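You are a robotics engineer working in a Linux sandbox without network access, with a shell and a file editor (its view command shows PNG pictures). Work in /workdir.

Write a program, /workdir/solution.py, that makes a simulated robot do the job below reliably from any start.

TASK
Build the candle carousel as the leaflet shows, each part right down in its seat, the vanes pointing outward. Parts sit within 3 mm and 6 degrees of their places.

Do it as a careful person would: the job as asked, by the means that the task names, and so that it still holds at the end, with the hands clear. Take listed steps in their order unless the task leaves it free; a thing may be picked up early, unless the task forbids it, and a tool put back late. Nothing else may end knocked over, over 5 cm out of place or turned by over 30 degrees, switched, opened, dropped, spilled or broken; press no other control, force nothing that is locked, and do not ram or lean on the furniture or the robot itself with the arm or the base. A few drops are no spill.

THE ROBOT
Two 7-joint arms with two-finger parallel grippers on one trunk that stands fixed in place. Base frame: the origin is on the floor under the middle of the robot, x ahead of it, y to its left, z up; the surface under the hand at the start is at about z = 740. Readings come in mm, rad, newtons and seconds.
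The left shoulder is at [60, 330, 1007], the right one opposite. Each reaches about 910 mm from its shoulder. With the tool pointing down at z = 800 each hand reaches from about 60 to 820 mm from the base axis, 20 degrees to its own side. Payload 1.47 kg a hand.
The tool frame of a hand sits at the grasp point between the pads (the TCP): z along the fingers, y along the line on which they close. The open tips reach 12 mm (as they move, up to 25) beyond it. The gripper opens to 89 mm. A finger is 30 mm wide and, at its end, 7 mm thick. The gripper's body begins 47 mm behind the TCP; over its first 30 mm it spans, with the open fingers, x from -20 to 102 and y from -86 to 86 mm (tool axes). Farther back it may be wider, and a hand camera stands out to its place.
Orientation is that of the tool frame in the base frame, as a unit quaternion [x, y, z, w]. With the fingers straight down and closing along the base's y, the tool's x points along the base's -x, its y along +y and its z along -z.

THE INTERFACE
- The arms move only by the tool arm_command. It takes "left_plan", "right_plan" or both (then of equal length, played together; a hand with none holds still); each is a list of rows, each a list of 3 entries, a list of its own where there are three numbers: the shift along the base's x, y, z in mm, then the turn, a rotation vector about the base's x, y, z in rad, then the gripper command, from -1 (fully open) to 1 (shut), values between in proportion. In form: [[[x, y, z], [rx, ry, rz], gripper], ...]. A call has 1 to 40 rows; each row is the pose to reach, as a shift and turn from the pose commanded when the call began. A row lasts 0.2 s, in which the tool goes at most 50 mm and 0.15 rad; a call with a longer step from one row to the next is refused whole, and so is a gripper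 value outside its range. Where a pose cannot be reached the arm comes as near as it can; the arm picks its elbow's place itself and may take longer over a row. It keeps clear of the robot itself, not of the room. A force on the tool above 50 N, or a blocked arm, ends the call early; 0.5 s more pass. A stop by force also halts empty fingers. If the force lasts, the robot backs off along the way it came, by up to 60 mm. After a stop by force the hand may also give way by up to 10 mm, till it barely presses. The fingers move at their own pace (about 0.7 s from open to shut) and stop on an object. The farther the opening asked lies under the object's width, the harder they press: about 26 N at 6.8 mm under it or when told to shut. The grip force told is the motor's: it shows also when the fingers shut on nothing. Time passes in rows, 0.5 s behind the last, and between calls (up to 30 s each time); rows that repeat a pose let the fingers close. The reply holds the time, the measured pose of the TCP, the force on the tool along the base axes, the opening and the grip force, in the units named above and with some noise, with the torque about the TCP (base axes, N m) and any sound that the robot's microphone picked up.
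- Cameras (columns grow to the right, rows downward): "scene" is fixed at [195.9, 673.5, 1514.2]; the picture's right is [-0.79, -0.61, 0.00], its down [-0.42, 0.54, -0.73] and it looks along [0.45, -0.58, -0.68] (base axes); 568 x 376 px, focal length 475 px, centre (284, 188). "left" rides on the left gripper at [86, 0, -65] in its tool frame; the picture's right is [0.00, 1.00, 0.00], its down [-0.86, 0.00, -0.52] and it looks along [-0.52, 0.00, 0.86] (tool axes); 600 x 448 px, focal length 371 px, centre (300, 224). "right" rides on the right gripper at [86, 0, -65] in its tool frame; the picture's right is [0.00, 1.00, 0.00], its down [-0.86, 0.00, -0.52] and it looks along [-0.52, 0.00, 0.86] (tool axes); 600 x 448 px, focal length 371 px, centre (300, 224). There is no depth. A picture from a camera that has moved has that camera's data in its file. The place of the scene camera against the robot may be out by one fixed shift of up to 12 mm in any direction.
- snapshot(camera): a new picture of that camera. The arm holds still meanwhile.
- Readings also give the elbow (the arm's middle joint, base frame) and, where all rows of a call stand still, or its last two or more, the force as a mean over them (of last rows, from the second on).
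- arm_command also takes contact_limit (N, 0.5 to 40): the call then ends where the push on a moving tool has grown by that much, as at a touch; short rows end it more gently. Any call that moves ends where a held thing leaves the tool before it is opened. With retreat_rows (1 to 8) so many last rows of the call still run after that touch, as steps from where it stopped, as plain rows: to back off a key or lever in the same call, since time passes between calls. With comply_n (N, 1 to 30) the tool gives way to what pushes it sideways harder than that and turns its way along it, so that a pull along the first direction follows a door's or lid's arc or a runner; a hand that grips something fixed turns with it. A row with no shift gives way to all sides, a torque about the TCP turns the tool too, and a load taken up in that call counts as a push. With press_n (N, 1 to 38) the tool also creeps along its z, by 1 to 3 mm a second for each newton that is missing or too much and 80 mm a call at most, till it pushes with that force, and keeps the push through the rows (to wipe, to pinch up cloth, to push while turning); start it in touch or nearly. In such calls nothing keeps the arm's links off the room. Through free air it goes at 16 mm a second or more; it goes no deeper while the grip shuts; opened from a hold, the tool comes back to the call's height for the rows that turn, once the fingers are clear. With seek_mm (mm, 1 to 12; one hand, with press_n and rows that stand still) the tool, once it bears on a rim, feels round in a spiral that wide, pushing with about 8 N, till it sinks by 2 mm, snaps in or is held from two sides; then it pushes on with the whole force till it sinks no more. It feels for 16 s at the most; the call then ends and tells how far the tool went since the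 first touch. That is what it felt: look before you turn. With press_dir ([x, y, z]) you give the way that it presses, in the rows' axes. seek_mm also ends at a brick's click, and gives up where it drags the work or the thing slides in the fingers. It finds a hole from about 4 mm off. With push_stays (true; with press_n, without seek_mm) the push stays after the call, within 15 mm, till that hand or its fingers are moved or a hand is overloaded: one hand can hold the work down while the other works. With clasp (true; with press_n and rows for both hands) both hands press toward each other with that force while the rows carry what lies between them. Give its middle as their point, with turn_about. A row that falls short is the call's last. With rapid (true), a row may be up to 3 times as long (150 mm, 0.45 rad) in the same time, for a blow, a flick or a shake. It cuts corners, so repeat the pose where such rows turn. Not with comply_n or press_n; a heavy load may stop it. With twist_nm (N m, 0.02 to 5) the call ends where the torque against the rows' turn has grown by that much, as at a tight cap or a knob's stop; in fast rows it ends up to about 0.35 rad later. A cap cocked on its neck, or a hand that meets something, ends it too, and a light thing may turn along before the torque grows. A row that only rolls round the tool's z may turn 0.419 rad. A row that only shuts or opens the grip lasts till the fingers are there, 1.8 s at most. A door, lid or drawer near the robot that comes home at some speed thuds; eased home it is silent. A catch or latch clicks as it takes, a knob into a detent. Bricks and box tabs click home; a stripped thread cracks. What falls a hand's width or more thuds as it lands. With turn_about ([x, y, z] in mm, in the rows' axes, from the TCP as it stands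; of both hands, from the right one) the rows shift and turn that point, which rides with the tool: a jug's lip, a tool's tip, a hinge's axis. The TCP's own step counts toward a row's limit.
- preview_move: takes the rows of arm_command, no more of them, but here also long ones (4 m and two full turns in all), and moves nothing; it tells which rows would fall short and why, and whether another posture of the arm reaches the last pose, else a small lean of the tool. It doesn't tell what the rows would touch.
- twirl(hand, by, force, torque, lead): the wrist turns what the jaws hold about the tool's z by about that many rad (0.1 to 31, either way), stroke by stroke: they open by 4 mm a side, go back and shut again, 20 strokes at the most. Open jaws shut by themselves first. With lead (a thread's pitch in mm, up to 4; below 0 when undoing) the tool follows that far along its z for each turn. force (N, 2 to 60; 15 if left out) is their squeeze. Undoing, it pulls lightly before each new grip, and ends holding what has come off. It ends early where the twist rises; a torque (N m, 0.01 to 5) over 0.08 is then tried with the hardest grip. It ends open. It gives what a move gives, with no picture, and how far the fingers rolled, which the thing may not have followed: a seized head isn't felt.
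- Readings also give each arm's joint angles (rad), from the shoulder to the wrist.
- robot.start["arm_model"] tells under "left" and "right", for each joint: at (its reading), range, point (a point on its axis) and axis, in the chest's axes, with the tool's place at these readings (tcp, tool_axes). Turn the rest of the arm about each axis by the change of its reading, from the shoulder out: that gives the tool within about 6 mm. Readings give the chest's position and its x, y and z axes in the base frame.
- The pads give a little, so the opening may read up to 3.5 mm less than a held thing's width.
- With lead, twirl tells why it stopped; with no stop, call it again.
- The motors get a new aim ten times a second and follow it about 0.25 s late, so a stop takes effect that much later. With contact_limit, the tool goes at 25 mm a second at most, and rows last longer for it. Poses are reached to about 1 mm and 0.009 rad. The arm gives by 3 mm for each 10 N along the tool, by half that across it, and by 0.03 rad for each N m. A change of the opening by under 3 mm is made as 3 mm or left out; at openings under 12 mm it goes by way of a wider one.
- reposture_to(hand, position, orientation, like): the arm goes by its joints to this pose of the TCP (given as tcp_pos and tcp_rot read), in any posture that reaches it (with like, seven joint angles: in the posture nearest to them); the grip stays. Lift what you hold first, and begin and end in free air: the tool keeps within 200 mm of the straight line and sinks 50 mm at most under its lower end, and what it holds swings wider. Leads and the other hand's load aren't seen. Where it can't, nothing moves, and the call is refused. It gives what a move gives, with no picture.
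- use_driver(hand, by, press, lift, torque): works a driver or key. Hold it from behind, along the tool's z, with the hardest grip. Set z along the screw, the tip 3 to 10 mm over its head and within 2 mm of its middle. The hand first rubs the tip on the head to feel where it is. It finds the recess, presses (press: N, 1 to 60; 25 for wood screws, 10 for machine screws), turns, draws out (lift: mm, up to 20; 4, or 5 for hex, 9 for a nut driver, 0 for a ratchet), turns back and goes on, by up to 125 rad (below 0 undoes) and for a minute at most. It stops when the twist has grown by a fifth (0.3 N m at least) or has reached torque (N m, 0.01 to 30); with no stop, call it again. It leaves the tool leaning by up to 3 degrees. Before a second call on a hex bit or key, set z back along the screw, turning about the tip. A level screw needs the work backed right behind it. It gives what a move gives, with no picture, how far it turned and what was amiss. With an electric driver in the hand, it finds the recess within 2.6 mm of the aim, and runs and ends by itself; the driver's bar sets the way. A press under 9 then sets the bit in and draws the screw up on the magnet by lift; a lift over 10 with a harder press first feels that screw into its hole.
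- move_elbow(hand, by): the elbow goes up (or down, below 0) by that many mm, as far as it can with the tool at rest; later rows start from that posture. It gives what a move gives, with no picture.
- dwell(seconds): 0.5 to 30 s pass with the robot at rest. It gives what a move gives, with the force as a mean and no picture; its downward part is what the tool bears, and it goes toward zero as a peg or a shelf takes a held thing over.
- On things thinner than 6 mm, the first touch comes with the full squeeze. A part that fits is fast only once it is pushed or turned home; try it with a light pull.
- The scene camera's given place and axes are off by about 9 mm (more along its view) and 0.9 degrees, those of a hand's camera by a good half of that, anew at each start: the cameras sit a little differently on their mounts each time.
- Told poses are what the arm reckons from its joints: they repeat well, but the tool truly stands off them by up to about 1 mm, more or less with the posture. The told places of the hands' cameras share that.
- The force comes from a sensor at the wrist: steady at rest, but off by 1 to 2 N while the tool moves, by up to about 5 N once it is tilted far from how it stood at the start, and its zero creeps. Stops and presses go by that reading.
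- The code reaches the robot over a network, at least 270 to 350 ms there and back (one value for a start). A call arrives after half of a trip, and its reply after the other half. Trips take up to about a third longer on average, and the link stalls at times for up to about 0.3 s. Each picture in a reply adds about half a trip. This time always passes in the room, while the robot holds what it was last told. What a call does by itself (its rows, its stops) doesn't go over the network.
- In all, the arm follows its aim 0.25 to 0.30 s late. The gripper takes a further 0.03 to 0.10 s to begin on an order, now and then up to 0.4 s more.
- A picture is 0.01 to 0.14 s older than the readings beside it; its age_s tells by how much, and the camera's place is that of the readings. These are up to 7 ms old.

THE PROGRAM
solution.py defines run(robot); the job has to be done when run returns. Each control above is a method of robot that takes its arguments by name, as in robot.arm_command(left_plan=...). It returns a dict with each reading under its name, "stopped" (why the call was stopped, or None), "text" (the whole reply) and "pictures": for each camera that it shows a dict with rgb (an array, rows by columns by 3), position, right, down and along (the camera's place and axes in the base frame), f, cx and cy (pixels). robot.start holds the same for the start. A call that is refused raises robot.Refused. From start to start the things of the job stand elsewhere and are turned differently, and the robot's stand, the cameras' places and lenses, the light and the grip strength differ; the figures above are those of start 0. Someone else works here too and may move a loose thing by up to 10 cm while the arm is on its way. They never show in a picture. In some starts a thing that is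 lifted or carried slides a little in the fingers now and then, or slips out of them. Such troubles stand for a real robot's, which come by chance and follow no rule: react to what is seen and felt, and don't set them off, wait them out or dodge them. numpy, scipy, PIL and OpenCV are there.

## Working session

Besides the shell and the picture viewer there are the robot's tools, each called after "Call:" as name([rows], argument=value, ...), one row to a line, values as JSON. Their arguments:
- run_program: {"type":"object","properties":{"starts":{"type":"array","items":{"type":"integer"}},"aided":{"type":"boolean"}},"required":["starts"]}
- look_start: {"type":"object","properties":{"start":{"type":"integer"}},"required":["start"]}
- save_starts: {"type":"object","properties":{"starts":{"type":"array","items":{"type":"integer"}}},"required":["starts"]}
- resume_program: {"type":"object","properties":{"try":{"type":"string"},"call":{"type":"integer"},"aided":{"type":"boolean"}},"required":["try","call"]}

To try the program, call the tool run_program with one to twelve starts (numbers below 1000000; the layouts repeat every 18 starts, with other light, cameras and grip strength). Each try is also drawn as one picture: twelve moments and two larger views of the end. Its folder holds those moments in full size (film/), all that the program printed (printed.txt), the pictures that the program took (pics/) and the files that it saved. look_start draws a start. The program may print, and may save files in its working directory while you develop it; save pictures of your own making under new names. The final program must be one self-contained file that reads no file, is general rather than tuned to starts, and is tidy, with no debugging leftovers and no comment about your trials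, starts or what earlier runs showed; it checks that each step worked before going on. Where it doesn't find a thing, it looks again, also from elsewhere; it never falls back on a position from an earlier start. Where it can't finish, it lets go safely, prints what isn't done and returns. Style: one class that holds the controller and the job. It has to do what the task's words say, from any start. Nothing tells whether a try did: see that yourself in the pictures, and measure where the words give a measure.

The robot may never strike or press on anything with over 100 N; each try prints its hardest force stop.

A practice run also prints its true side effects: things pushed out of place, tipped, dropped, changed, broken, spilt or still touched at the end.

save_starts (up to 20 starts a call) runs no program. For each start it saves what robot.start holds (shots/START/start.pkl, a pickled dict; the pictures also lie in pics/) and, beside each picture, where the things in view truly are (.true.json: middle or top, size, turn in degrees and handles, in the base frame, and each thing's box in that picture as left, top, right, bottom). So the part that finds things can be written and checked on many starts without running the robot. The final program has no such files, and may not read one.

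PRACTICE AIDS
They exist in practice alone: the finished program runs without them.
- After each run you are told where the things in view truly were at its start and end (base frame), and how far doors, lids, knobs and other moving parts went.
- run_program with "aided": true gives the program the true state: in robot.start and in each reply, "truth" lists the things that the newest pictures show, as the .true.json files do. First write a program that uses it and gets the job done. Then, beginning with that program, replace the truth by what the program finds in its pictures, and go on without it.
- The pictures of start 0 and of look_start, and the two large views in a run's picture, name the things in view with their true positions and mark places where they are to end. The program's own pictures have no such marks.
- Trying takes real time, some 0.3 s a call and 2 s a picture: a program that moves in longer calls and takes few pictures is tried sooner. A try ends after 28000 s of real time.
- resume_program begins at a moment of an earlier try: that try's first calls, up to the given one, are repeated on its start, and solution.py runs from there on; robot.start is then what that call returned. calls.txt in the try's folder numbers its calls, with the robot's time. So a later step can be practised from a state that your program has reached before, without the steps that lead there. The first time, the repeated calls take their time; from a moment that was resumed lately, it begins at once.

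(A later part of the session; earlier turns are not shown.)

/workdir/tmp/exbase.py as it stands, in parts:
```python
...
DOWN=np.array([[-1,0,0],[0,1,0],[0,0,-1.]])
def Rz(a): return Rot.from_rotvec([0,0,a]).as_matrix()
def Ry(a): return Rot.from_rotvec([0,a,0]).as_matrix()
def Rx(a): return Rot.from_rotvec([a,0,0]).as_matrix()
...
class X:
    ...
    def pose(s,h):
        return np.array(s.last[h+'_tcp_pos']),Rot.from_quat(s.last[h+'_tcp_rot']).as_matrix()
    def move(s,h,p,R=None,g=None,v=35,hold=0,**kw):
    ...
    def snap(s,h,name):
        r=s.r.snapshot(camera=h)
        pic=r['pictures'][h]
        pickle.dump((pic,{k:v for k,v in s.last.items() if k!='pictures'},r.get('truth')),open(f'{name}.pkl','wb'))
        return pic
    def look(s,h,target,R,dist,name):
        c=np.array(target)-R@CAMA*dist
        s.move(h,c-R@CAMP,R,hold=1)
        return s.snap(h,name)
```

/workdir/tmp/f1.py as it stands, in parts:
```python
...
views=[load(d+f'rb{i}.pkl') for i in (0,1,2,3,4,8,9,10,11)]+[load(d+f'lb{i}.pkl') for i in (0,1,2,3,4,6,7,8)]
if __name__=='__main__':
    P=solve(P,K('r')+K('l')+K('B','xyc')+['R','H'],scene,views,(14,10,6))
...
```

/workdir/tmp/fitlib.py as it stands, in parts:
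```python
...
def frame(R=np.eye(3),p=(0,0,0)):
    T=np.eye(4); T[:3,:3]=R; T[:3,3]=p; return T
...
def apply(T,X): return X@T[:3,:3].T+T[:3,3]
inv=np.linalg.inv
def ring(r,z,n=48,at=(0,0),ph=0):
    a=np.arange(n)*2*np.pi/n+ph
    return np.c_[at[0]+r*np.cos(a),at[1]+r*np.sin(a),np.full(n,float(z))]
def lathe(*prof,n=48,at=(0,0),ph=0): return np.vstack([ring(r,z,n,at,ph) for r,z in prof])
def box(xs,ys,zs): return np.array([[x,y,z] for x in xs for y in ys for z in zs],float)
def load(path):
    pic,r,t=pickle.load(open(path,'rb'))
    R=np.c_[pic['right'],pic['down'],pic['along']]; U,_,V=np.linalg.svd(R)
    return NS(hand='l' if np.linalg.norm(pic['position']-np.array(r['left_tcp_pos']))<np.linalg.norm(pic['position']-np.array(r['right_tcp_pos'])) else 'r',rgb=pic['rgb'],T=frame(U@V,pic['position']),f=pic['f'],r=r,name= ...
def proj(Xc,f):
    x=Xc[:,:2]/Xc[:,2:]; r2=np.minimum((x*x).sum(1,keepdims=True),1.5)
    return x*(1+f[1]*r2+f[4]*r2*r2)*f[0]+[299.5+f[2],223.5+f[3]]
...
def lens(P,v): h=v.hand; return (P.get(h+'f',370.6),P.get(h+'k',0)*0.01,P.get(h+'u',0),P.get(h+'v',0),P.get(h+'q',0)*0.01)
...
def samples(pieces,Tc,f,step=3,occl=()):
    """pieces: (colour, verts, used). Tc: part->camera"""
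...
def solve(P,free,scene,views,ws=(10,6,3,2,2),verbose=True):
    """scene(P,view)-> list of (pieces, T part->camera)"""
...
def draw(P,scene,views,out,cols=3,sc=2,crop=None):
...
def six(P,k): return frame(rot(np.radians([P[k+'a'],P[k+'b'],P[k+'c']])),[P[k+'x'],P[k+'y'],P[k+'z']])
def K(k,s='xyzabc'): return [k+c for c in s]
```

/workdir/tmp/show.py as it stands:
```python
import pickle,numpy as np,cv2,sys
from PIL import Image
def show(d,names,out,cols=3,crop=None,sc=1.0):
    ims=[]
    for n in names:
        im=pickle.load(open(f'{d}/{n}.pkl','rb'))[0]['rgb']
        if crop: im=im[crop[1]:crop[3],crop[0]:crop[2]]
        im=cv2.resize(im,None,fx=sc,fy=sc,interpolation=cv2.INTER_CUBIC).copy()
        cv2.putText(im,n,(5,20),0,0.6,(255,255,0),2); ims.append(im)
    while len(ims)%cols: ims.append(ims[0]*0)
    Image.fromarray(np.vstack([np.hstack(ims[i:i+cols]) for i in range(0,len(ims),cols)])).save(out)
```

```bash
cd /workdir/tmp; cat > f4.py <<'E'
from fitlib import *
d='../runs/005_start17/'
P=pickle.load(open('P17d.pkl','rb'))
def L(*n): return [load(d+x+'.pkl') for x in n]
def cam(P,v): return inv(v.T@six(P,v.hand))
def setp(k,x,y,z=740.5,c=0,a=0,b=0): P.update(dict(zip(K(k),(x,y,z,a,b,c))))
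# turntable
def tt(P):
    p=[('white',ring(P['tR'],P['tH'])),('white',lathe((P['tR'],0),(P['tR'],P['tH']-.01)),False),('white',lathe((9.5,10),(9.5,P['tb']-3),n=16),False)]
    p[1]=('x',)+p[1][1:]
    for i in range(3): p.append(('dark',ring(P['thr'],P['tH']-P['thd'],24,P['tr']*np.array([np.cos(i*2*np.pi/3),np.sin(i*2*np.pi/3)]))))
    p.append(('dark',ring(P['tcr'],P['tb'],24)))
    return p
P.update(tR=43,tH=10,thr=3.2,thd=1,tr=30,tb=31,tcr=3.2); setp('T',459,189,c=-75+30)
vs=L('tt0','tt1','tt2','tt3'); sc=lambda P,v:[(tt(P),cam(P,v)@six(P,'T'))]
best=None
for c in range(0,120,10):
    P['Tc']=c; S=samples(tt(P),cam(P,vs[0])@six(P,'T'),lens(P,vs[0])); S=S[(S[:,0]>=3)&(S[:,0]<6)]
    m=vs[0].img[S[:,5].astype(int),S[:,4].astype(int)].mean()
    if best is None or m<best[0]: best=(m,c)
P['Tc']=best[1]
P=solve(P,K('T','xyc')+['tR'],sc,vs,(10,6),0); P=solve(P,K('T','xyc')+'tR tH thr thd tr tb tcr'.split(),sc,vs,(6,3,2),2)
draw(P,sc,vs[:3],'o1.png',3,3,(200,120,400,320))
# tree
def tree(P):
    g=lambda *k:('green',lathe(*[(P['r'+a],P['z'+a]) for a in k],n=32))
    return [g('0','1','2'),g('2','3','4'),g('4','5','6'),('wood',lathe((P['r7'],0),(P['r7'],P['z0']),n=16))]
P.update(r0=11.5,z0=12,r1=11.5,z1=20,r2=9,z2=25,r3=9.5,z3=28,r4=6,z4=39,r5=6.5,z5=41,r6=.3,z6=56,r7=3); setp('R',478,335)
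vs=L('tr0','tr1','tr2'); sc=lambda P,v:[(tree(P),cam(P,v)@six(P,'R'))]
P=solve(P,K('R','xy'),sc,vs,(8,4),0); P=solve(P,K('R','xy')+[a+b for b in '0123456' for a in 'rz']+['r7'],sc,vs,(4,3,2),2)
draw(P,sc,vs[:3],'o2.png',3,5,(240,160,360,280))
# beam
def beam(P):
    p=[('red',box((-P['mL'],P['mL']),(-P['mW'],P['mW']),(P['mH'],))),('red',box((-P['mL'],P['mL']),(-P['mW'],P['mW']),(0,P['mH']-.01)),False)]
    for s in(-1,0,1): p.append(('dark',ring(P['mr'] if s else P['mcr'],P['mH']-P['md'],24,(s*P['mh'],0))))
    return p
P.update(mL=82,mW=12,mH=14,mr=5.5,mcr=3.4,md=1,mh=66); setp('M',553,462,c=-7)
vs=L('bm0','bm1','bm2'); sc=lambda P,v:[(beam(P),cam(P,v)@six(P,'M'))]
P=solve(P,K('M','xyc'),sc,vs,(8,4),0); P=solve(P,K('M','xyc')+'mL mW mH mr mcr md mh'.split(),sc,vs,(3,2),2)
# pillar + spindle
def pil(P): return [('wood',lathe((P['pR'],13),(P['pR'],P['pz']),n=32)),('wood',lathe((P['pr'],P['pz']),(P['pr'],P['pc']),(P['pq'],P['pt']),n=32))]
def spi(P): return [('brass',lathe((P['sr'],28),(P['sr'],P['s3']),(P['sq'],P['s4']),n=16)),('brass',lathe((P['sR'],P['s1']),(P['sR'],P['s2']),n=32))]
P.update(pR=9,pz=133,pr=5,pc=143,pq=3.5,pt=146,sr=3,s3=158,sq=1.5,s4=164,sR=8,s1=128,s2=142); setp('P',623,235,757.5); setp('S',623,295,744.5)
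vs=L('pl0','pl2','pl3','tr1'); sc=lambda P,v:[(pil(P),cam(P,v)@six(P,'P')),(spi(P),cam(P,v)@six(P,'S'))]
P=solve(P,K('P','xy')+K('S','xyab'),sc,vs,(8,6),0); P=solve(P,K('P','xy')+K('S','xyab')+'pR pz pr pc pq pt sr s3 sq s4 sR s1 s2'.split(),sc,vs,(8,4,3,2),2)
draw(P,sc,vs[:3],'o3.png',3,2.5,(240,80,480,320))
Image.fromarray(np.vstack([np.array(Image.open(f'o{i}.png'))[:,:1800] for i in (1,2,3)])).save('a.png')
E
python3 f4.py
```

```text
[0.09, 0.29, 0.15, 0.27]
n 872 med 0.182 Tx=459.90 Ty=188.26 Tc=15.53 tR=44.03 tH=8.68 thr=3.05 thd=0.37 tr=29.98 tb=29.65 tcr=3.12
[0.15, 0.19, 0.22]
n 248 med 0.18 Rx=479.22 Ry=334.38 r0=11.21 z0=12.88 r1=11.32 z1=22.06 r2=8.92 z2=24.23 r3=8.88 z3=33.01 r4=5.96 z4=42.27 r5=6.48 z5=41.40 r6=0.83 z6=54.31 r7=2.67
[0.11, 0.12, 0.15]
n 693 med 0.126 Mx=553.86 My=460.78 Mc=-6.90 mL=81.83 mW=11.94 mH=12.18 mr=5.39 mcr=3.40 md=0.71 mh=66.21
[0.44, 0.14, 0.47, 0.34, 0.31, 0.22, 0.65, 0.42]
n 923 med 0.337 Px=624.29 Py=234.12 Sx=624.08 Sy=294.06 Sa=1.26 Sb=0.49 pR=8.99 pz=132.00 pr=5.09 pc=142.62 pq=4.00 pt=144.97 sr=2.79 s3=159.35 sq=1.80 s4=162.00 sR=7.72 s1=125.83 s2=140.07
```

View /workdir/tmp/a.png

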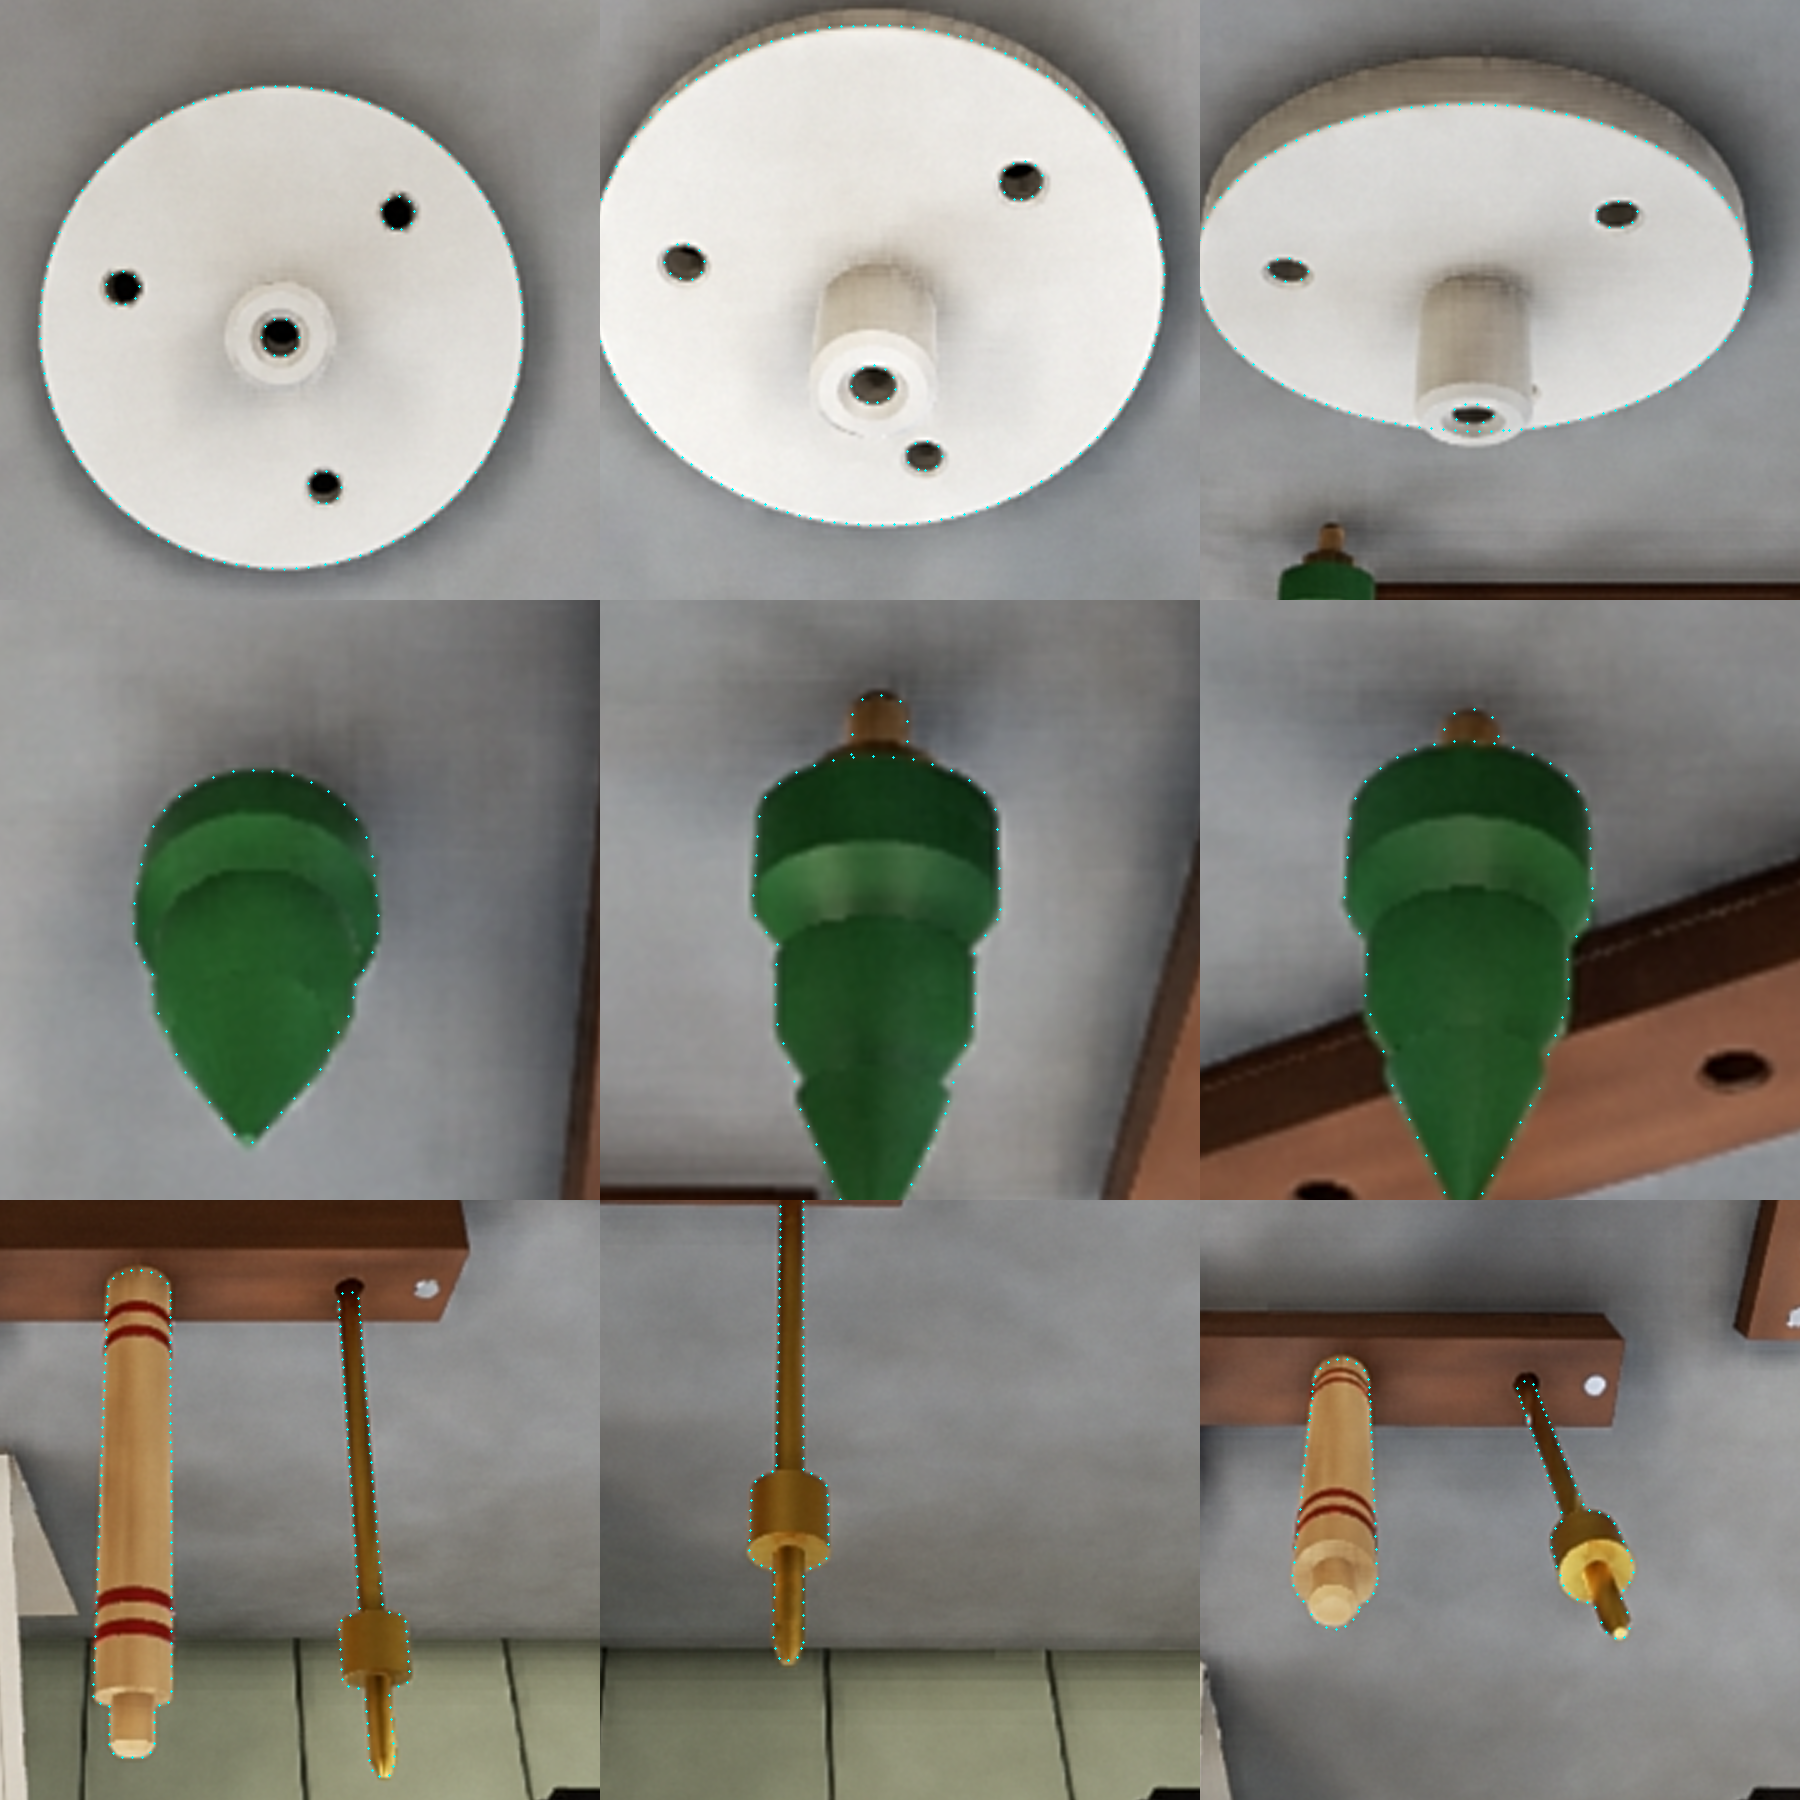

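```bash
cd /workdir; cat tmp/exbase.py > solution.py; cat >> solution.py <<'E'
def run(robot):
    x=X(robot)
    def ori(yaw,pitch,roll=0): return Rz(np.radians(yaw))@Ry(-np.radians(pitch))@Rx(np.radians(roll))@DOWN
    def view(h,t,yaw,pitch,dist,name,roll=0): x.look(h,t,ori(yaw,pitch,roll),dist,name)
    B=[508,80,760]
    for h,o,sg in (('right','left',-1),('left','right',1)):
        x.move(o,[380,-sg*420,1100],DOWN)
        for i,(yaw,pitch,dist,roll) in enumerate([(0,0,300,0),(0,-22,260,0),(0,25,240,0),(45,0,260,0),(90,0,280,0),(135,0,300,0),(180,0,300,0),(90,0,260,20),(45,0,260,-20),(0,0,260,-25),(0,0,260,20),(0,0,190,0)]):
            if h=='left' and i in (5,6): dist=340
            view(h,B,sg*yaw,pitch,dist,f'{h[0]}b{i}',roll*sg)
        x.move(h,[350,sg*100,1000],DOWN)
        x.move(h,[330,20+sg*100,900],ori(0,-10))
        for g in (-1,-0.5,0,0.3,0.6,0.8,1,0.7,0.4,-1):
            x.move(h,x.pose(h)[0],g=g,hold=4); x.snap(h,f'{h[0]}f{g}')
            print(h,g,x.last[h+'_opening'],end='; ')
        print()
        x.move(h,[380,sg*200,1050],DOWN)
    for i,(yaw,pitch,dist) in enumerate([(0,-28,190),(0,0,150),(0,25,170),(60,10,170)]):
        view('left',[381,438,756],yaw,pitch,dist,f'hub{i}')
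    x.move('left',[380,400,1100],DOWN)
    x.move('right',[380,-200,1000],DOWN)
    for i,(yaw,pitch,dist) in enumerate([(0,-28,220),(0,20,170),(-60,25,170),(-120,25,170),(-170,20,190),(-90,35,170)]):
        view('right',[440,-95,762],yaw,pitch,dist,f'v{i}')
    for i,(yaw,pitch,dist) in enumerate([(-90,30,170),(-50,30,170),(0,0,200)]):
        view('right',[483,-325,785],yaw,pitch,dist,f'c{i}')
    x.move('right',[400,-300,1050],DOWN)
    for k,yaw in enumerate((0,90)):
        x.move('left',[450,130,1000],ori(yaw,0))
        for j,g in enumerate((-1,0.2,0.75)):
            x.move('left',x.pose('left')[0],g=g,hold=4)
            if j==0: x.look('right',[450-(30 if yaw==0 else 0),130,1080],ori(90,50)@Rz(np.pi),330,f'g{k}{j}') if 0 else x.look('right',[440,130,1080],Rx(np.radians(85))@ori(-90,-31*0),330,f'g{k}{j}')
            else: x.snap('right',f'g{k}{j}')
    x.move('right',[400,-300,1050],DOWN)
    x.move('left',[400,300,950],DOWN,g=-1)
    for d in ([0,0,0],[0,0,0],[.2,0,0],[.2,0,0],[.2,0,0],[.2,0,0],[-.2,0,0],[-.2,0,0],[-.5,0,0],[-.5,0,0],[0,.5,0],[0,.5,0],[0,-.5,0],[0,-1,0],[0,1,0],[0,0,-1],[0,0,-1],[0,0,-5],[0,0,-5],[0,0,-20],[0,0,20]):
        p0,R0=x.pose('left')
        x.last=robot.arm_command(left_plan=[[d,[0,0,0],-1]])
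        p1,R1=x.pose('left'); print(d,np.round(p1-p0,1),np.round(Rot.from_matrix(R1@DOWN.T).as_rotvec(),3),x.last['left_ft_force'])
E
```

```text
(no output)
```

Call:
run_program(starts=[12], aided=true)

```text
start 12: the program ran to its end; ended at 249 s after 164 calls; force stops 0; side effects: none; picture: runs/006_start12/film.png
truly, at the start (base frame, mm): carousel base middle [508.0, 80.0, 760.0], turned -80.0 degrees; carousel turntable middle [417.0, 278.0, 756.0], turned 17.0 degrees; little fir tree middle [770.0, 347.0, 768.0], turned -10.0 degrees; little fir tree middle [721.0, 577.0, 768.0], turned 122.0 degrees; little fir tree middle [352.0, 370.0, 768.0], turned 45.0 degrees; carousel pillar middle [623.0, 335.0, 830.0], turned -90.0 degrees; carousel pillar middle [623.0, 275.0, 830.0], turned -90.0 degrees; cross beam middle [547.0, 334.0, 747.0], turned -90.0 degrees; brass spindle middle [624.0, 393.0, 826.0], turned -90.0 degrees; carousel candle middle [458.0, -325.0, 778.0], turned -90.0 degrees; carousel candle middle [508.0, -325.0, 778.0], turned -90.0 degrees; carousel candle middle [558.0, -325.0, 778.0], turned -90.0 degrees; carousel candle middle [608.0, -325.0, 778.0], turned -90.0 degrees; vane hub middle [381.0, 438.0, 748.0], turned 158.0 degrees; carousel vane middle [440.0, -95.0, 762.0], turned 0.0 degrees; carousel vane middle [440.0, -165.0, 762.0], turned 0.0 degrees
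truly, at the end (base frame, mm): carousel base middle [508.0, 80.0, 760.0], turned -80.0 degrees; carousel turntable middle [417.0, 278.0, 756.0], turned 17.0 degrees; little fir tree middle [770.0, 347.0, 768.0], turned -10.0 degrees; little fir tree middle [721.0, 577.0, 768.0], turned 122.0 degrees; little fir tree middle [352.0, 370.0, 768.0], turned 45.0 degrees; carousel pillar middle [623.0, 335.0, 830.0], turned -90.0 degrees; carousel pillar middle [623.0, 275.0, 830.0], turned -90.0 degrees; cross beam middle [547.0, 334.0, 747.0], turned -90.0 degrees; brass spindle middle [624.0, 393.0, 826.0], turned -90.0 degrees; carousel candle middle [458.0, -325.0, 778.0], turned -90.0 degrees; carousel candle middle [508.0, -325.0, 778.0], turned -90.0 degrees; carousel candle middle [558.0, -325.0, 778.0], turned -90.0 degrees; carousel candle middle [608.0, -325.0, 778.0], turned -90.0 degrees; vane hub middle [381.0, 438.0, 748.0], turned 158.0 degrees; carousel vane middle [440.0, -95.0, 762.0], turned 0.0 degrees; carousel vane middle [440.0, -165.0, 762.0], turned 0.0 degrees
move right [561.9 128.6 908. ] err [  3.9 -19.7  16.2] None
right -1 88.9; right -0.5 66.8; right 0 44.8; right 0.3 30.8; right 0.6 17.8; right 0.8 9.4; right 1 0.0; right 0.7 12.9; right 0.4 26.9; right -1 88.9; 
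left -1 88.9; left -0.5 66.8; left 0 44.8; left 0.3 30.8; left 0.6 17.8; left 0.8 10.1; left 1 0.0; left 0.7 12.9; left 0.4 26.9; left -1 88.9; 
[0, 0, 0] [ 0.2 -0.3  0.2] [-0.002 -0.006  0.   ] [0.3, -0.1, -0.4]
[0, 0, 0] [0. 0. 0.] [-0.004 -0.006  0.   ] [0.3, 0.0, -0.4]
[0.2, 0, 0] [0. 0. 0.] [-0.002 -0.006  0.   ] [0.2, -0.1, -0.4]
[0.2, 0, 0] [0. 0. 0.] [-0.004 -0.006  0.   ] [0.3, -0.1, -0.4]
[0.2, 0, 0] [0. 0. 0.] [-0.002 -0.006  0.   ] [0.3, -0.1, -0.4]
[0.2, 0, 0] [0. 0. 0.] [-0.004 -0.006  0.   ] [0.2, -0.1, -0.4]
[-0.2, 0, 0] [0. 0. 0.] [-0.002 -0.006  0.   ] [0.3, -0.1, -0.4]
[-0.2, 0, 0] [0. 0. 0.] [-0.004 -0.006  0.   ] [0.2, -0.1, -0.5]
[-0.5, 0, 0] [0. 0. 0.] [-0.002 -0.006  0.   ] [0.3, 0.0, -0.5]
[-0.5, 0, 0] [-1.4 -0.3  0. ] [-0.002 -0.006  0.   ] [0.3, -0.2, -0.5]
[0, 0.5, 0] [ 0.7  1.2 -0.2] [-0.004 -0.006  0.   ] [0.2, -0.1, -0.6]
[0, 0.5, 0] [-0.1 -0.1  0. ] [-0.002 -0.006  0.   ] [0.1, -0.1, -0.6]
[0, -0.5, 0] [0.  0.1 0. ] [-0.002 -0.006  0.   ] [0.2, -0.1, -0.6]
[0, -1, 0] [ 0.4 -1.8  0. ] [-0.002 -0.006  0.   ] [0.2, -0.1, -0.6]
[0, 1, 0] [-0.6  1.6  0. ] [-0.004 -0.006  0.   ] [0.3, -0.1, -0.6]
[0, 0, -1] [ 0.3 -0.1 -0.8] [-0.002 -0.006  0.   ] [0.3, -0.2, -0.4]
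[0, 0, -1] [ 0.  0. -1.] [-0.004 -0.006  0.   ] [0.2, -0.2, -0.5]
[0, 0, -5] [-0.2  0.2 -4.5] [-0.002 -0.006  0.   ] [0.1, -0.1, -0.4]
[0, 0, -5] [ 0.7 -0.4 -5.5] [-0.002 -0.006  0.   ] [0.3, 0.0, -0.4]
[0, 0, -20] [ -1.1  -0.2 -19.6] [ 0.    -0.002  0.   ] [0.2, -0.4, -0.6]
[0, 0, 20] [ 0.3 -0.1 19.8] [ 0.    -0.004  0.   ] [0.3, -0.4, -0.6]
```

```bash
cd /workdir/tmp; python3 -c "
from show import *
d='../runs/006_start12'
show(d,['g00','g01','g02','g10','g11','g12','rf0','rf0.6','rf1'],'a.png',3)
show(d,['hub0','hub1','hub2','v2','v3','v4','v5','c0','c1'],'b.png',3,(150,110,450,330),2)
"
```

```text
(no output)
```

View /workdir/tmp/a.png

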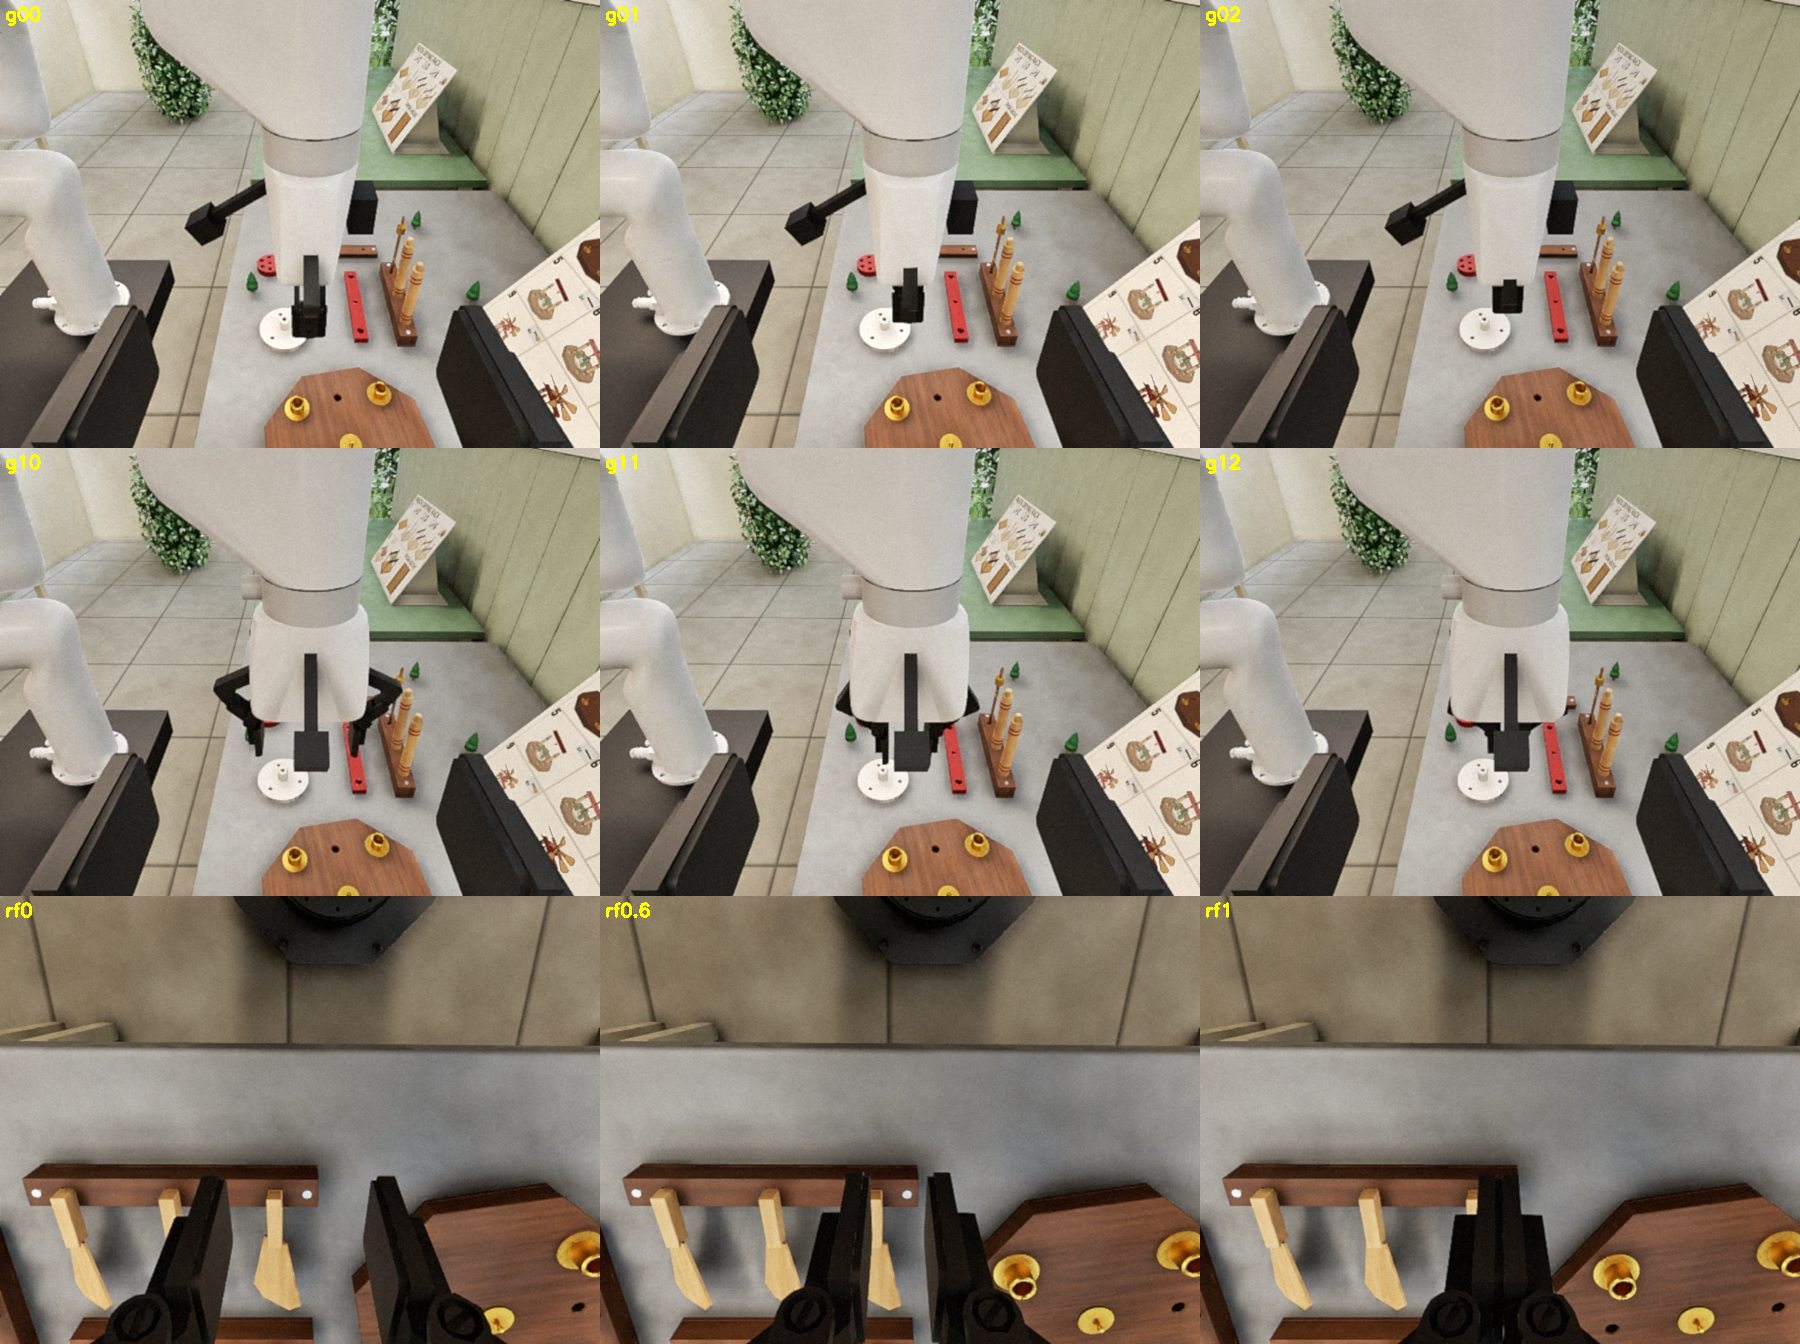

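View /workdir/tmp/b.png

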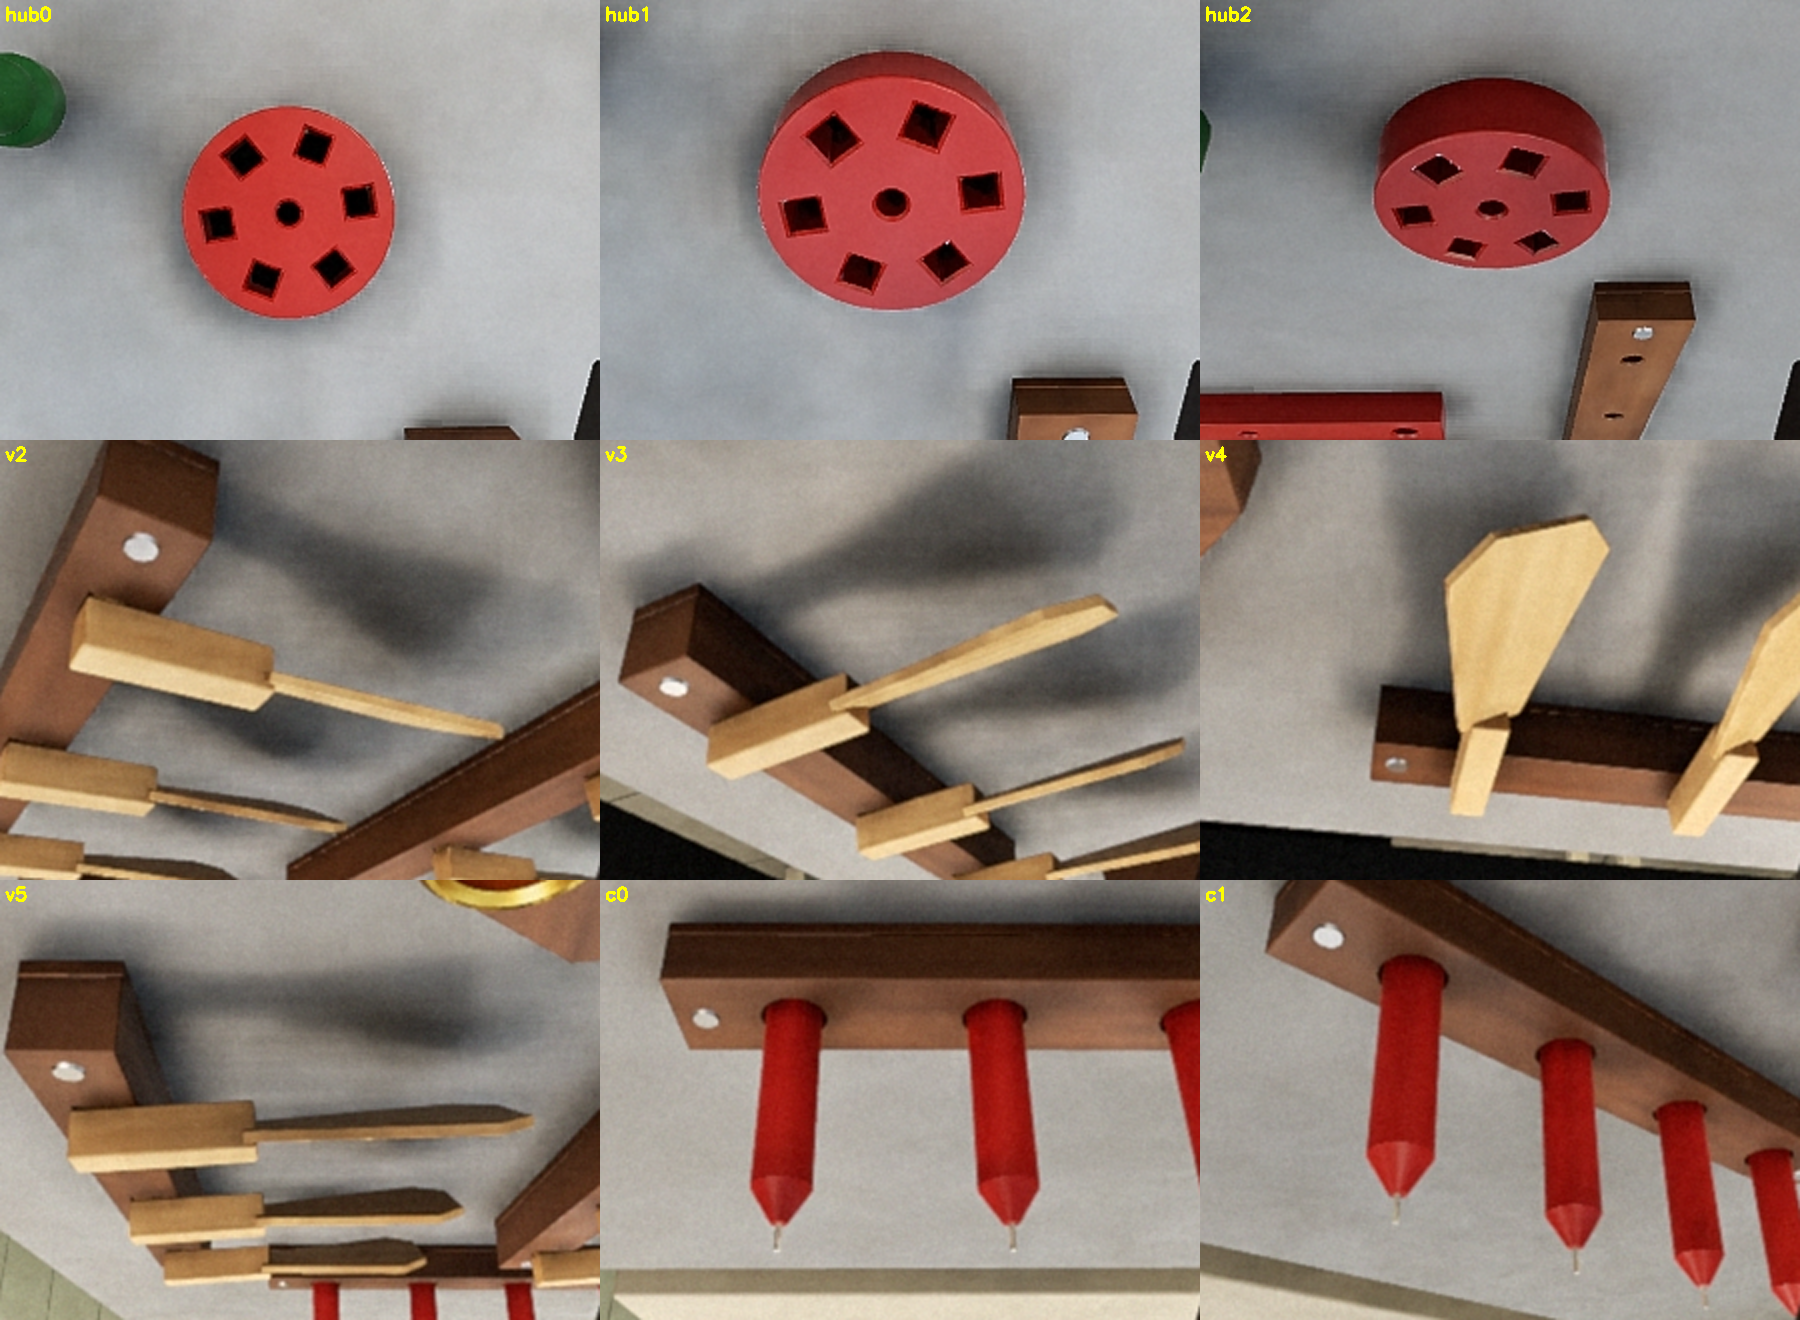

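```bash
cd /workdir/tmp; cat > f5.py <<'E'
from f1 import *
d='../runs/006_start12/'
P=pickle.load(open('P17d.pkl','rb'))
P.update({k:0 for k in K('r')+K('l')}); P.update(Bx=508,By=80,Bz=740,Bc=-80,R=116.9,hx=66,cr=85,H=22)
views=[load(d+f'{h}b{i}.pkl') for h in 'rl' for i in range(12)]
if __name__=='__main__':
    P=solve(P,K('r')+K('l')+K('B','xyc'),scene,views,(16,10,6),0)
    P=solve(P,K('r')+K('l')+K('B','xyzc')+'hr hd fr dr ft dt'.split(),scene,views,(4,3,2),2)
    pickle.dump(P,open('P12.pkl','wb'))
    solve(P,K('r')+K('l')+K('B','xyzc')+'hr hd fr dr ft dt R hx cr'.split(),scene,views,(2,),1)
    ims=[]
    for n,ax in (('g00',0),('g10',1),('g12',1)):
        v=load(d+n+'.pkl'); Tt=frame(Rot.from_quat(v.r['left_tcp_rot']).as_matrix(),v.r['left_tcp_pos']); Tc=inv(v.T@six(P,'r'))@Tt
        im=cv2.resize(v.rgb,None,fx=3,fy=3,interpolation=cv2.INTER_CUBIC).copy()
        def pt(a,z):
            X=np.zeros((1,3)); X[0,ax]=a; X[0,2]=z
            return tuple(np.round(proj(apply(Tc,X),lens(P,v))[0]*3+1).astype(int).tolist())
        for a in range(-120,121,20): cv2.line(im,pt(a,-240),pt(a,20),(0,200,255),1); cv2.putText(im,str(a),pt(a,30),0,0.4,(255,0,255),1)
        for z in range(-240,21,20): cv2.line(im,pt(-120,z),pt(120,z),(0,200,255),1); cv2.putText(im,str(z),pt(100,z),0,0.5,(255,0,255),1)
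        ims.append(im[100:1130,480:1330])
    Image.fromarray(np.hstack(ims[:2])).save('a.png')
    ims=[cv2.resize(np.clip(load(d+n+'.pkl').rgb[250:,60:540].astype(float)*2.2,0,255).astype(np.uint8),None,fx=1.9,fy=1.9,interpolation=cv2.INTER_CUBIC) for n in ('lf-1','lf-0.5','lf0.3','lf0.8')]
    Image.fromarray(np.vstack([np.hstack(ims[:2]),np.hstack(ims[2:])])).save('b.png')
E
python3 f5.py
```

```text
[0.21, 0.27, 0.21, 0.21, 0.23, 0.35, 0.24, 0.34, 0.16, 0.14, 0.32, 0.22, 0.33, 0.25, 0.24, 0.31, 0.19, 0.29, 0.43, 0.41, 0.36, 0.14, 0.45, 0.26]
n 9971 med 0.257 rx=-0.30 ry=-1.32 rz=-2.93 ra=0.15 rb=0.49 rc=-0.25 lx=1.78 ly=4.10 lz=-2.71 la=-0.11 lb=0.21 lc=0.46 Bx=508.23 By=80.13 Bz=739.10 Bc=-79.90 hr=5.28 hd=0.26 fr=17.22 dr=14.27 ft=2.60 dt=2.61
n 9972 med 0.253 rx=-0.29 ry=-1.29 rz=-3.19 ra=0.16 rb=0.49 rc=-0.25 lx=1.78 ly=4.12 lz=-2.97 la=-0.11 lb=0.22 lc=0.46 Bx=508.22 By=80.13 Bz=739.05 Bc=-79.90 hr=5.28 hd=0.23 fr=17.24 dr=14.28 ft=2.67 dt=2.66 R=117.06 hx=66.12 cr=85.07
```

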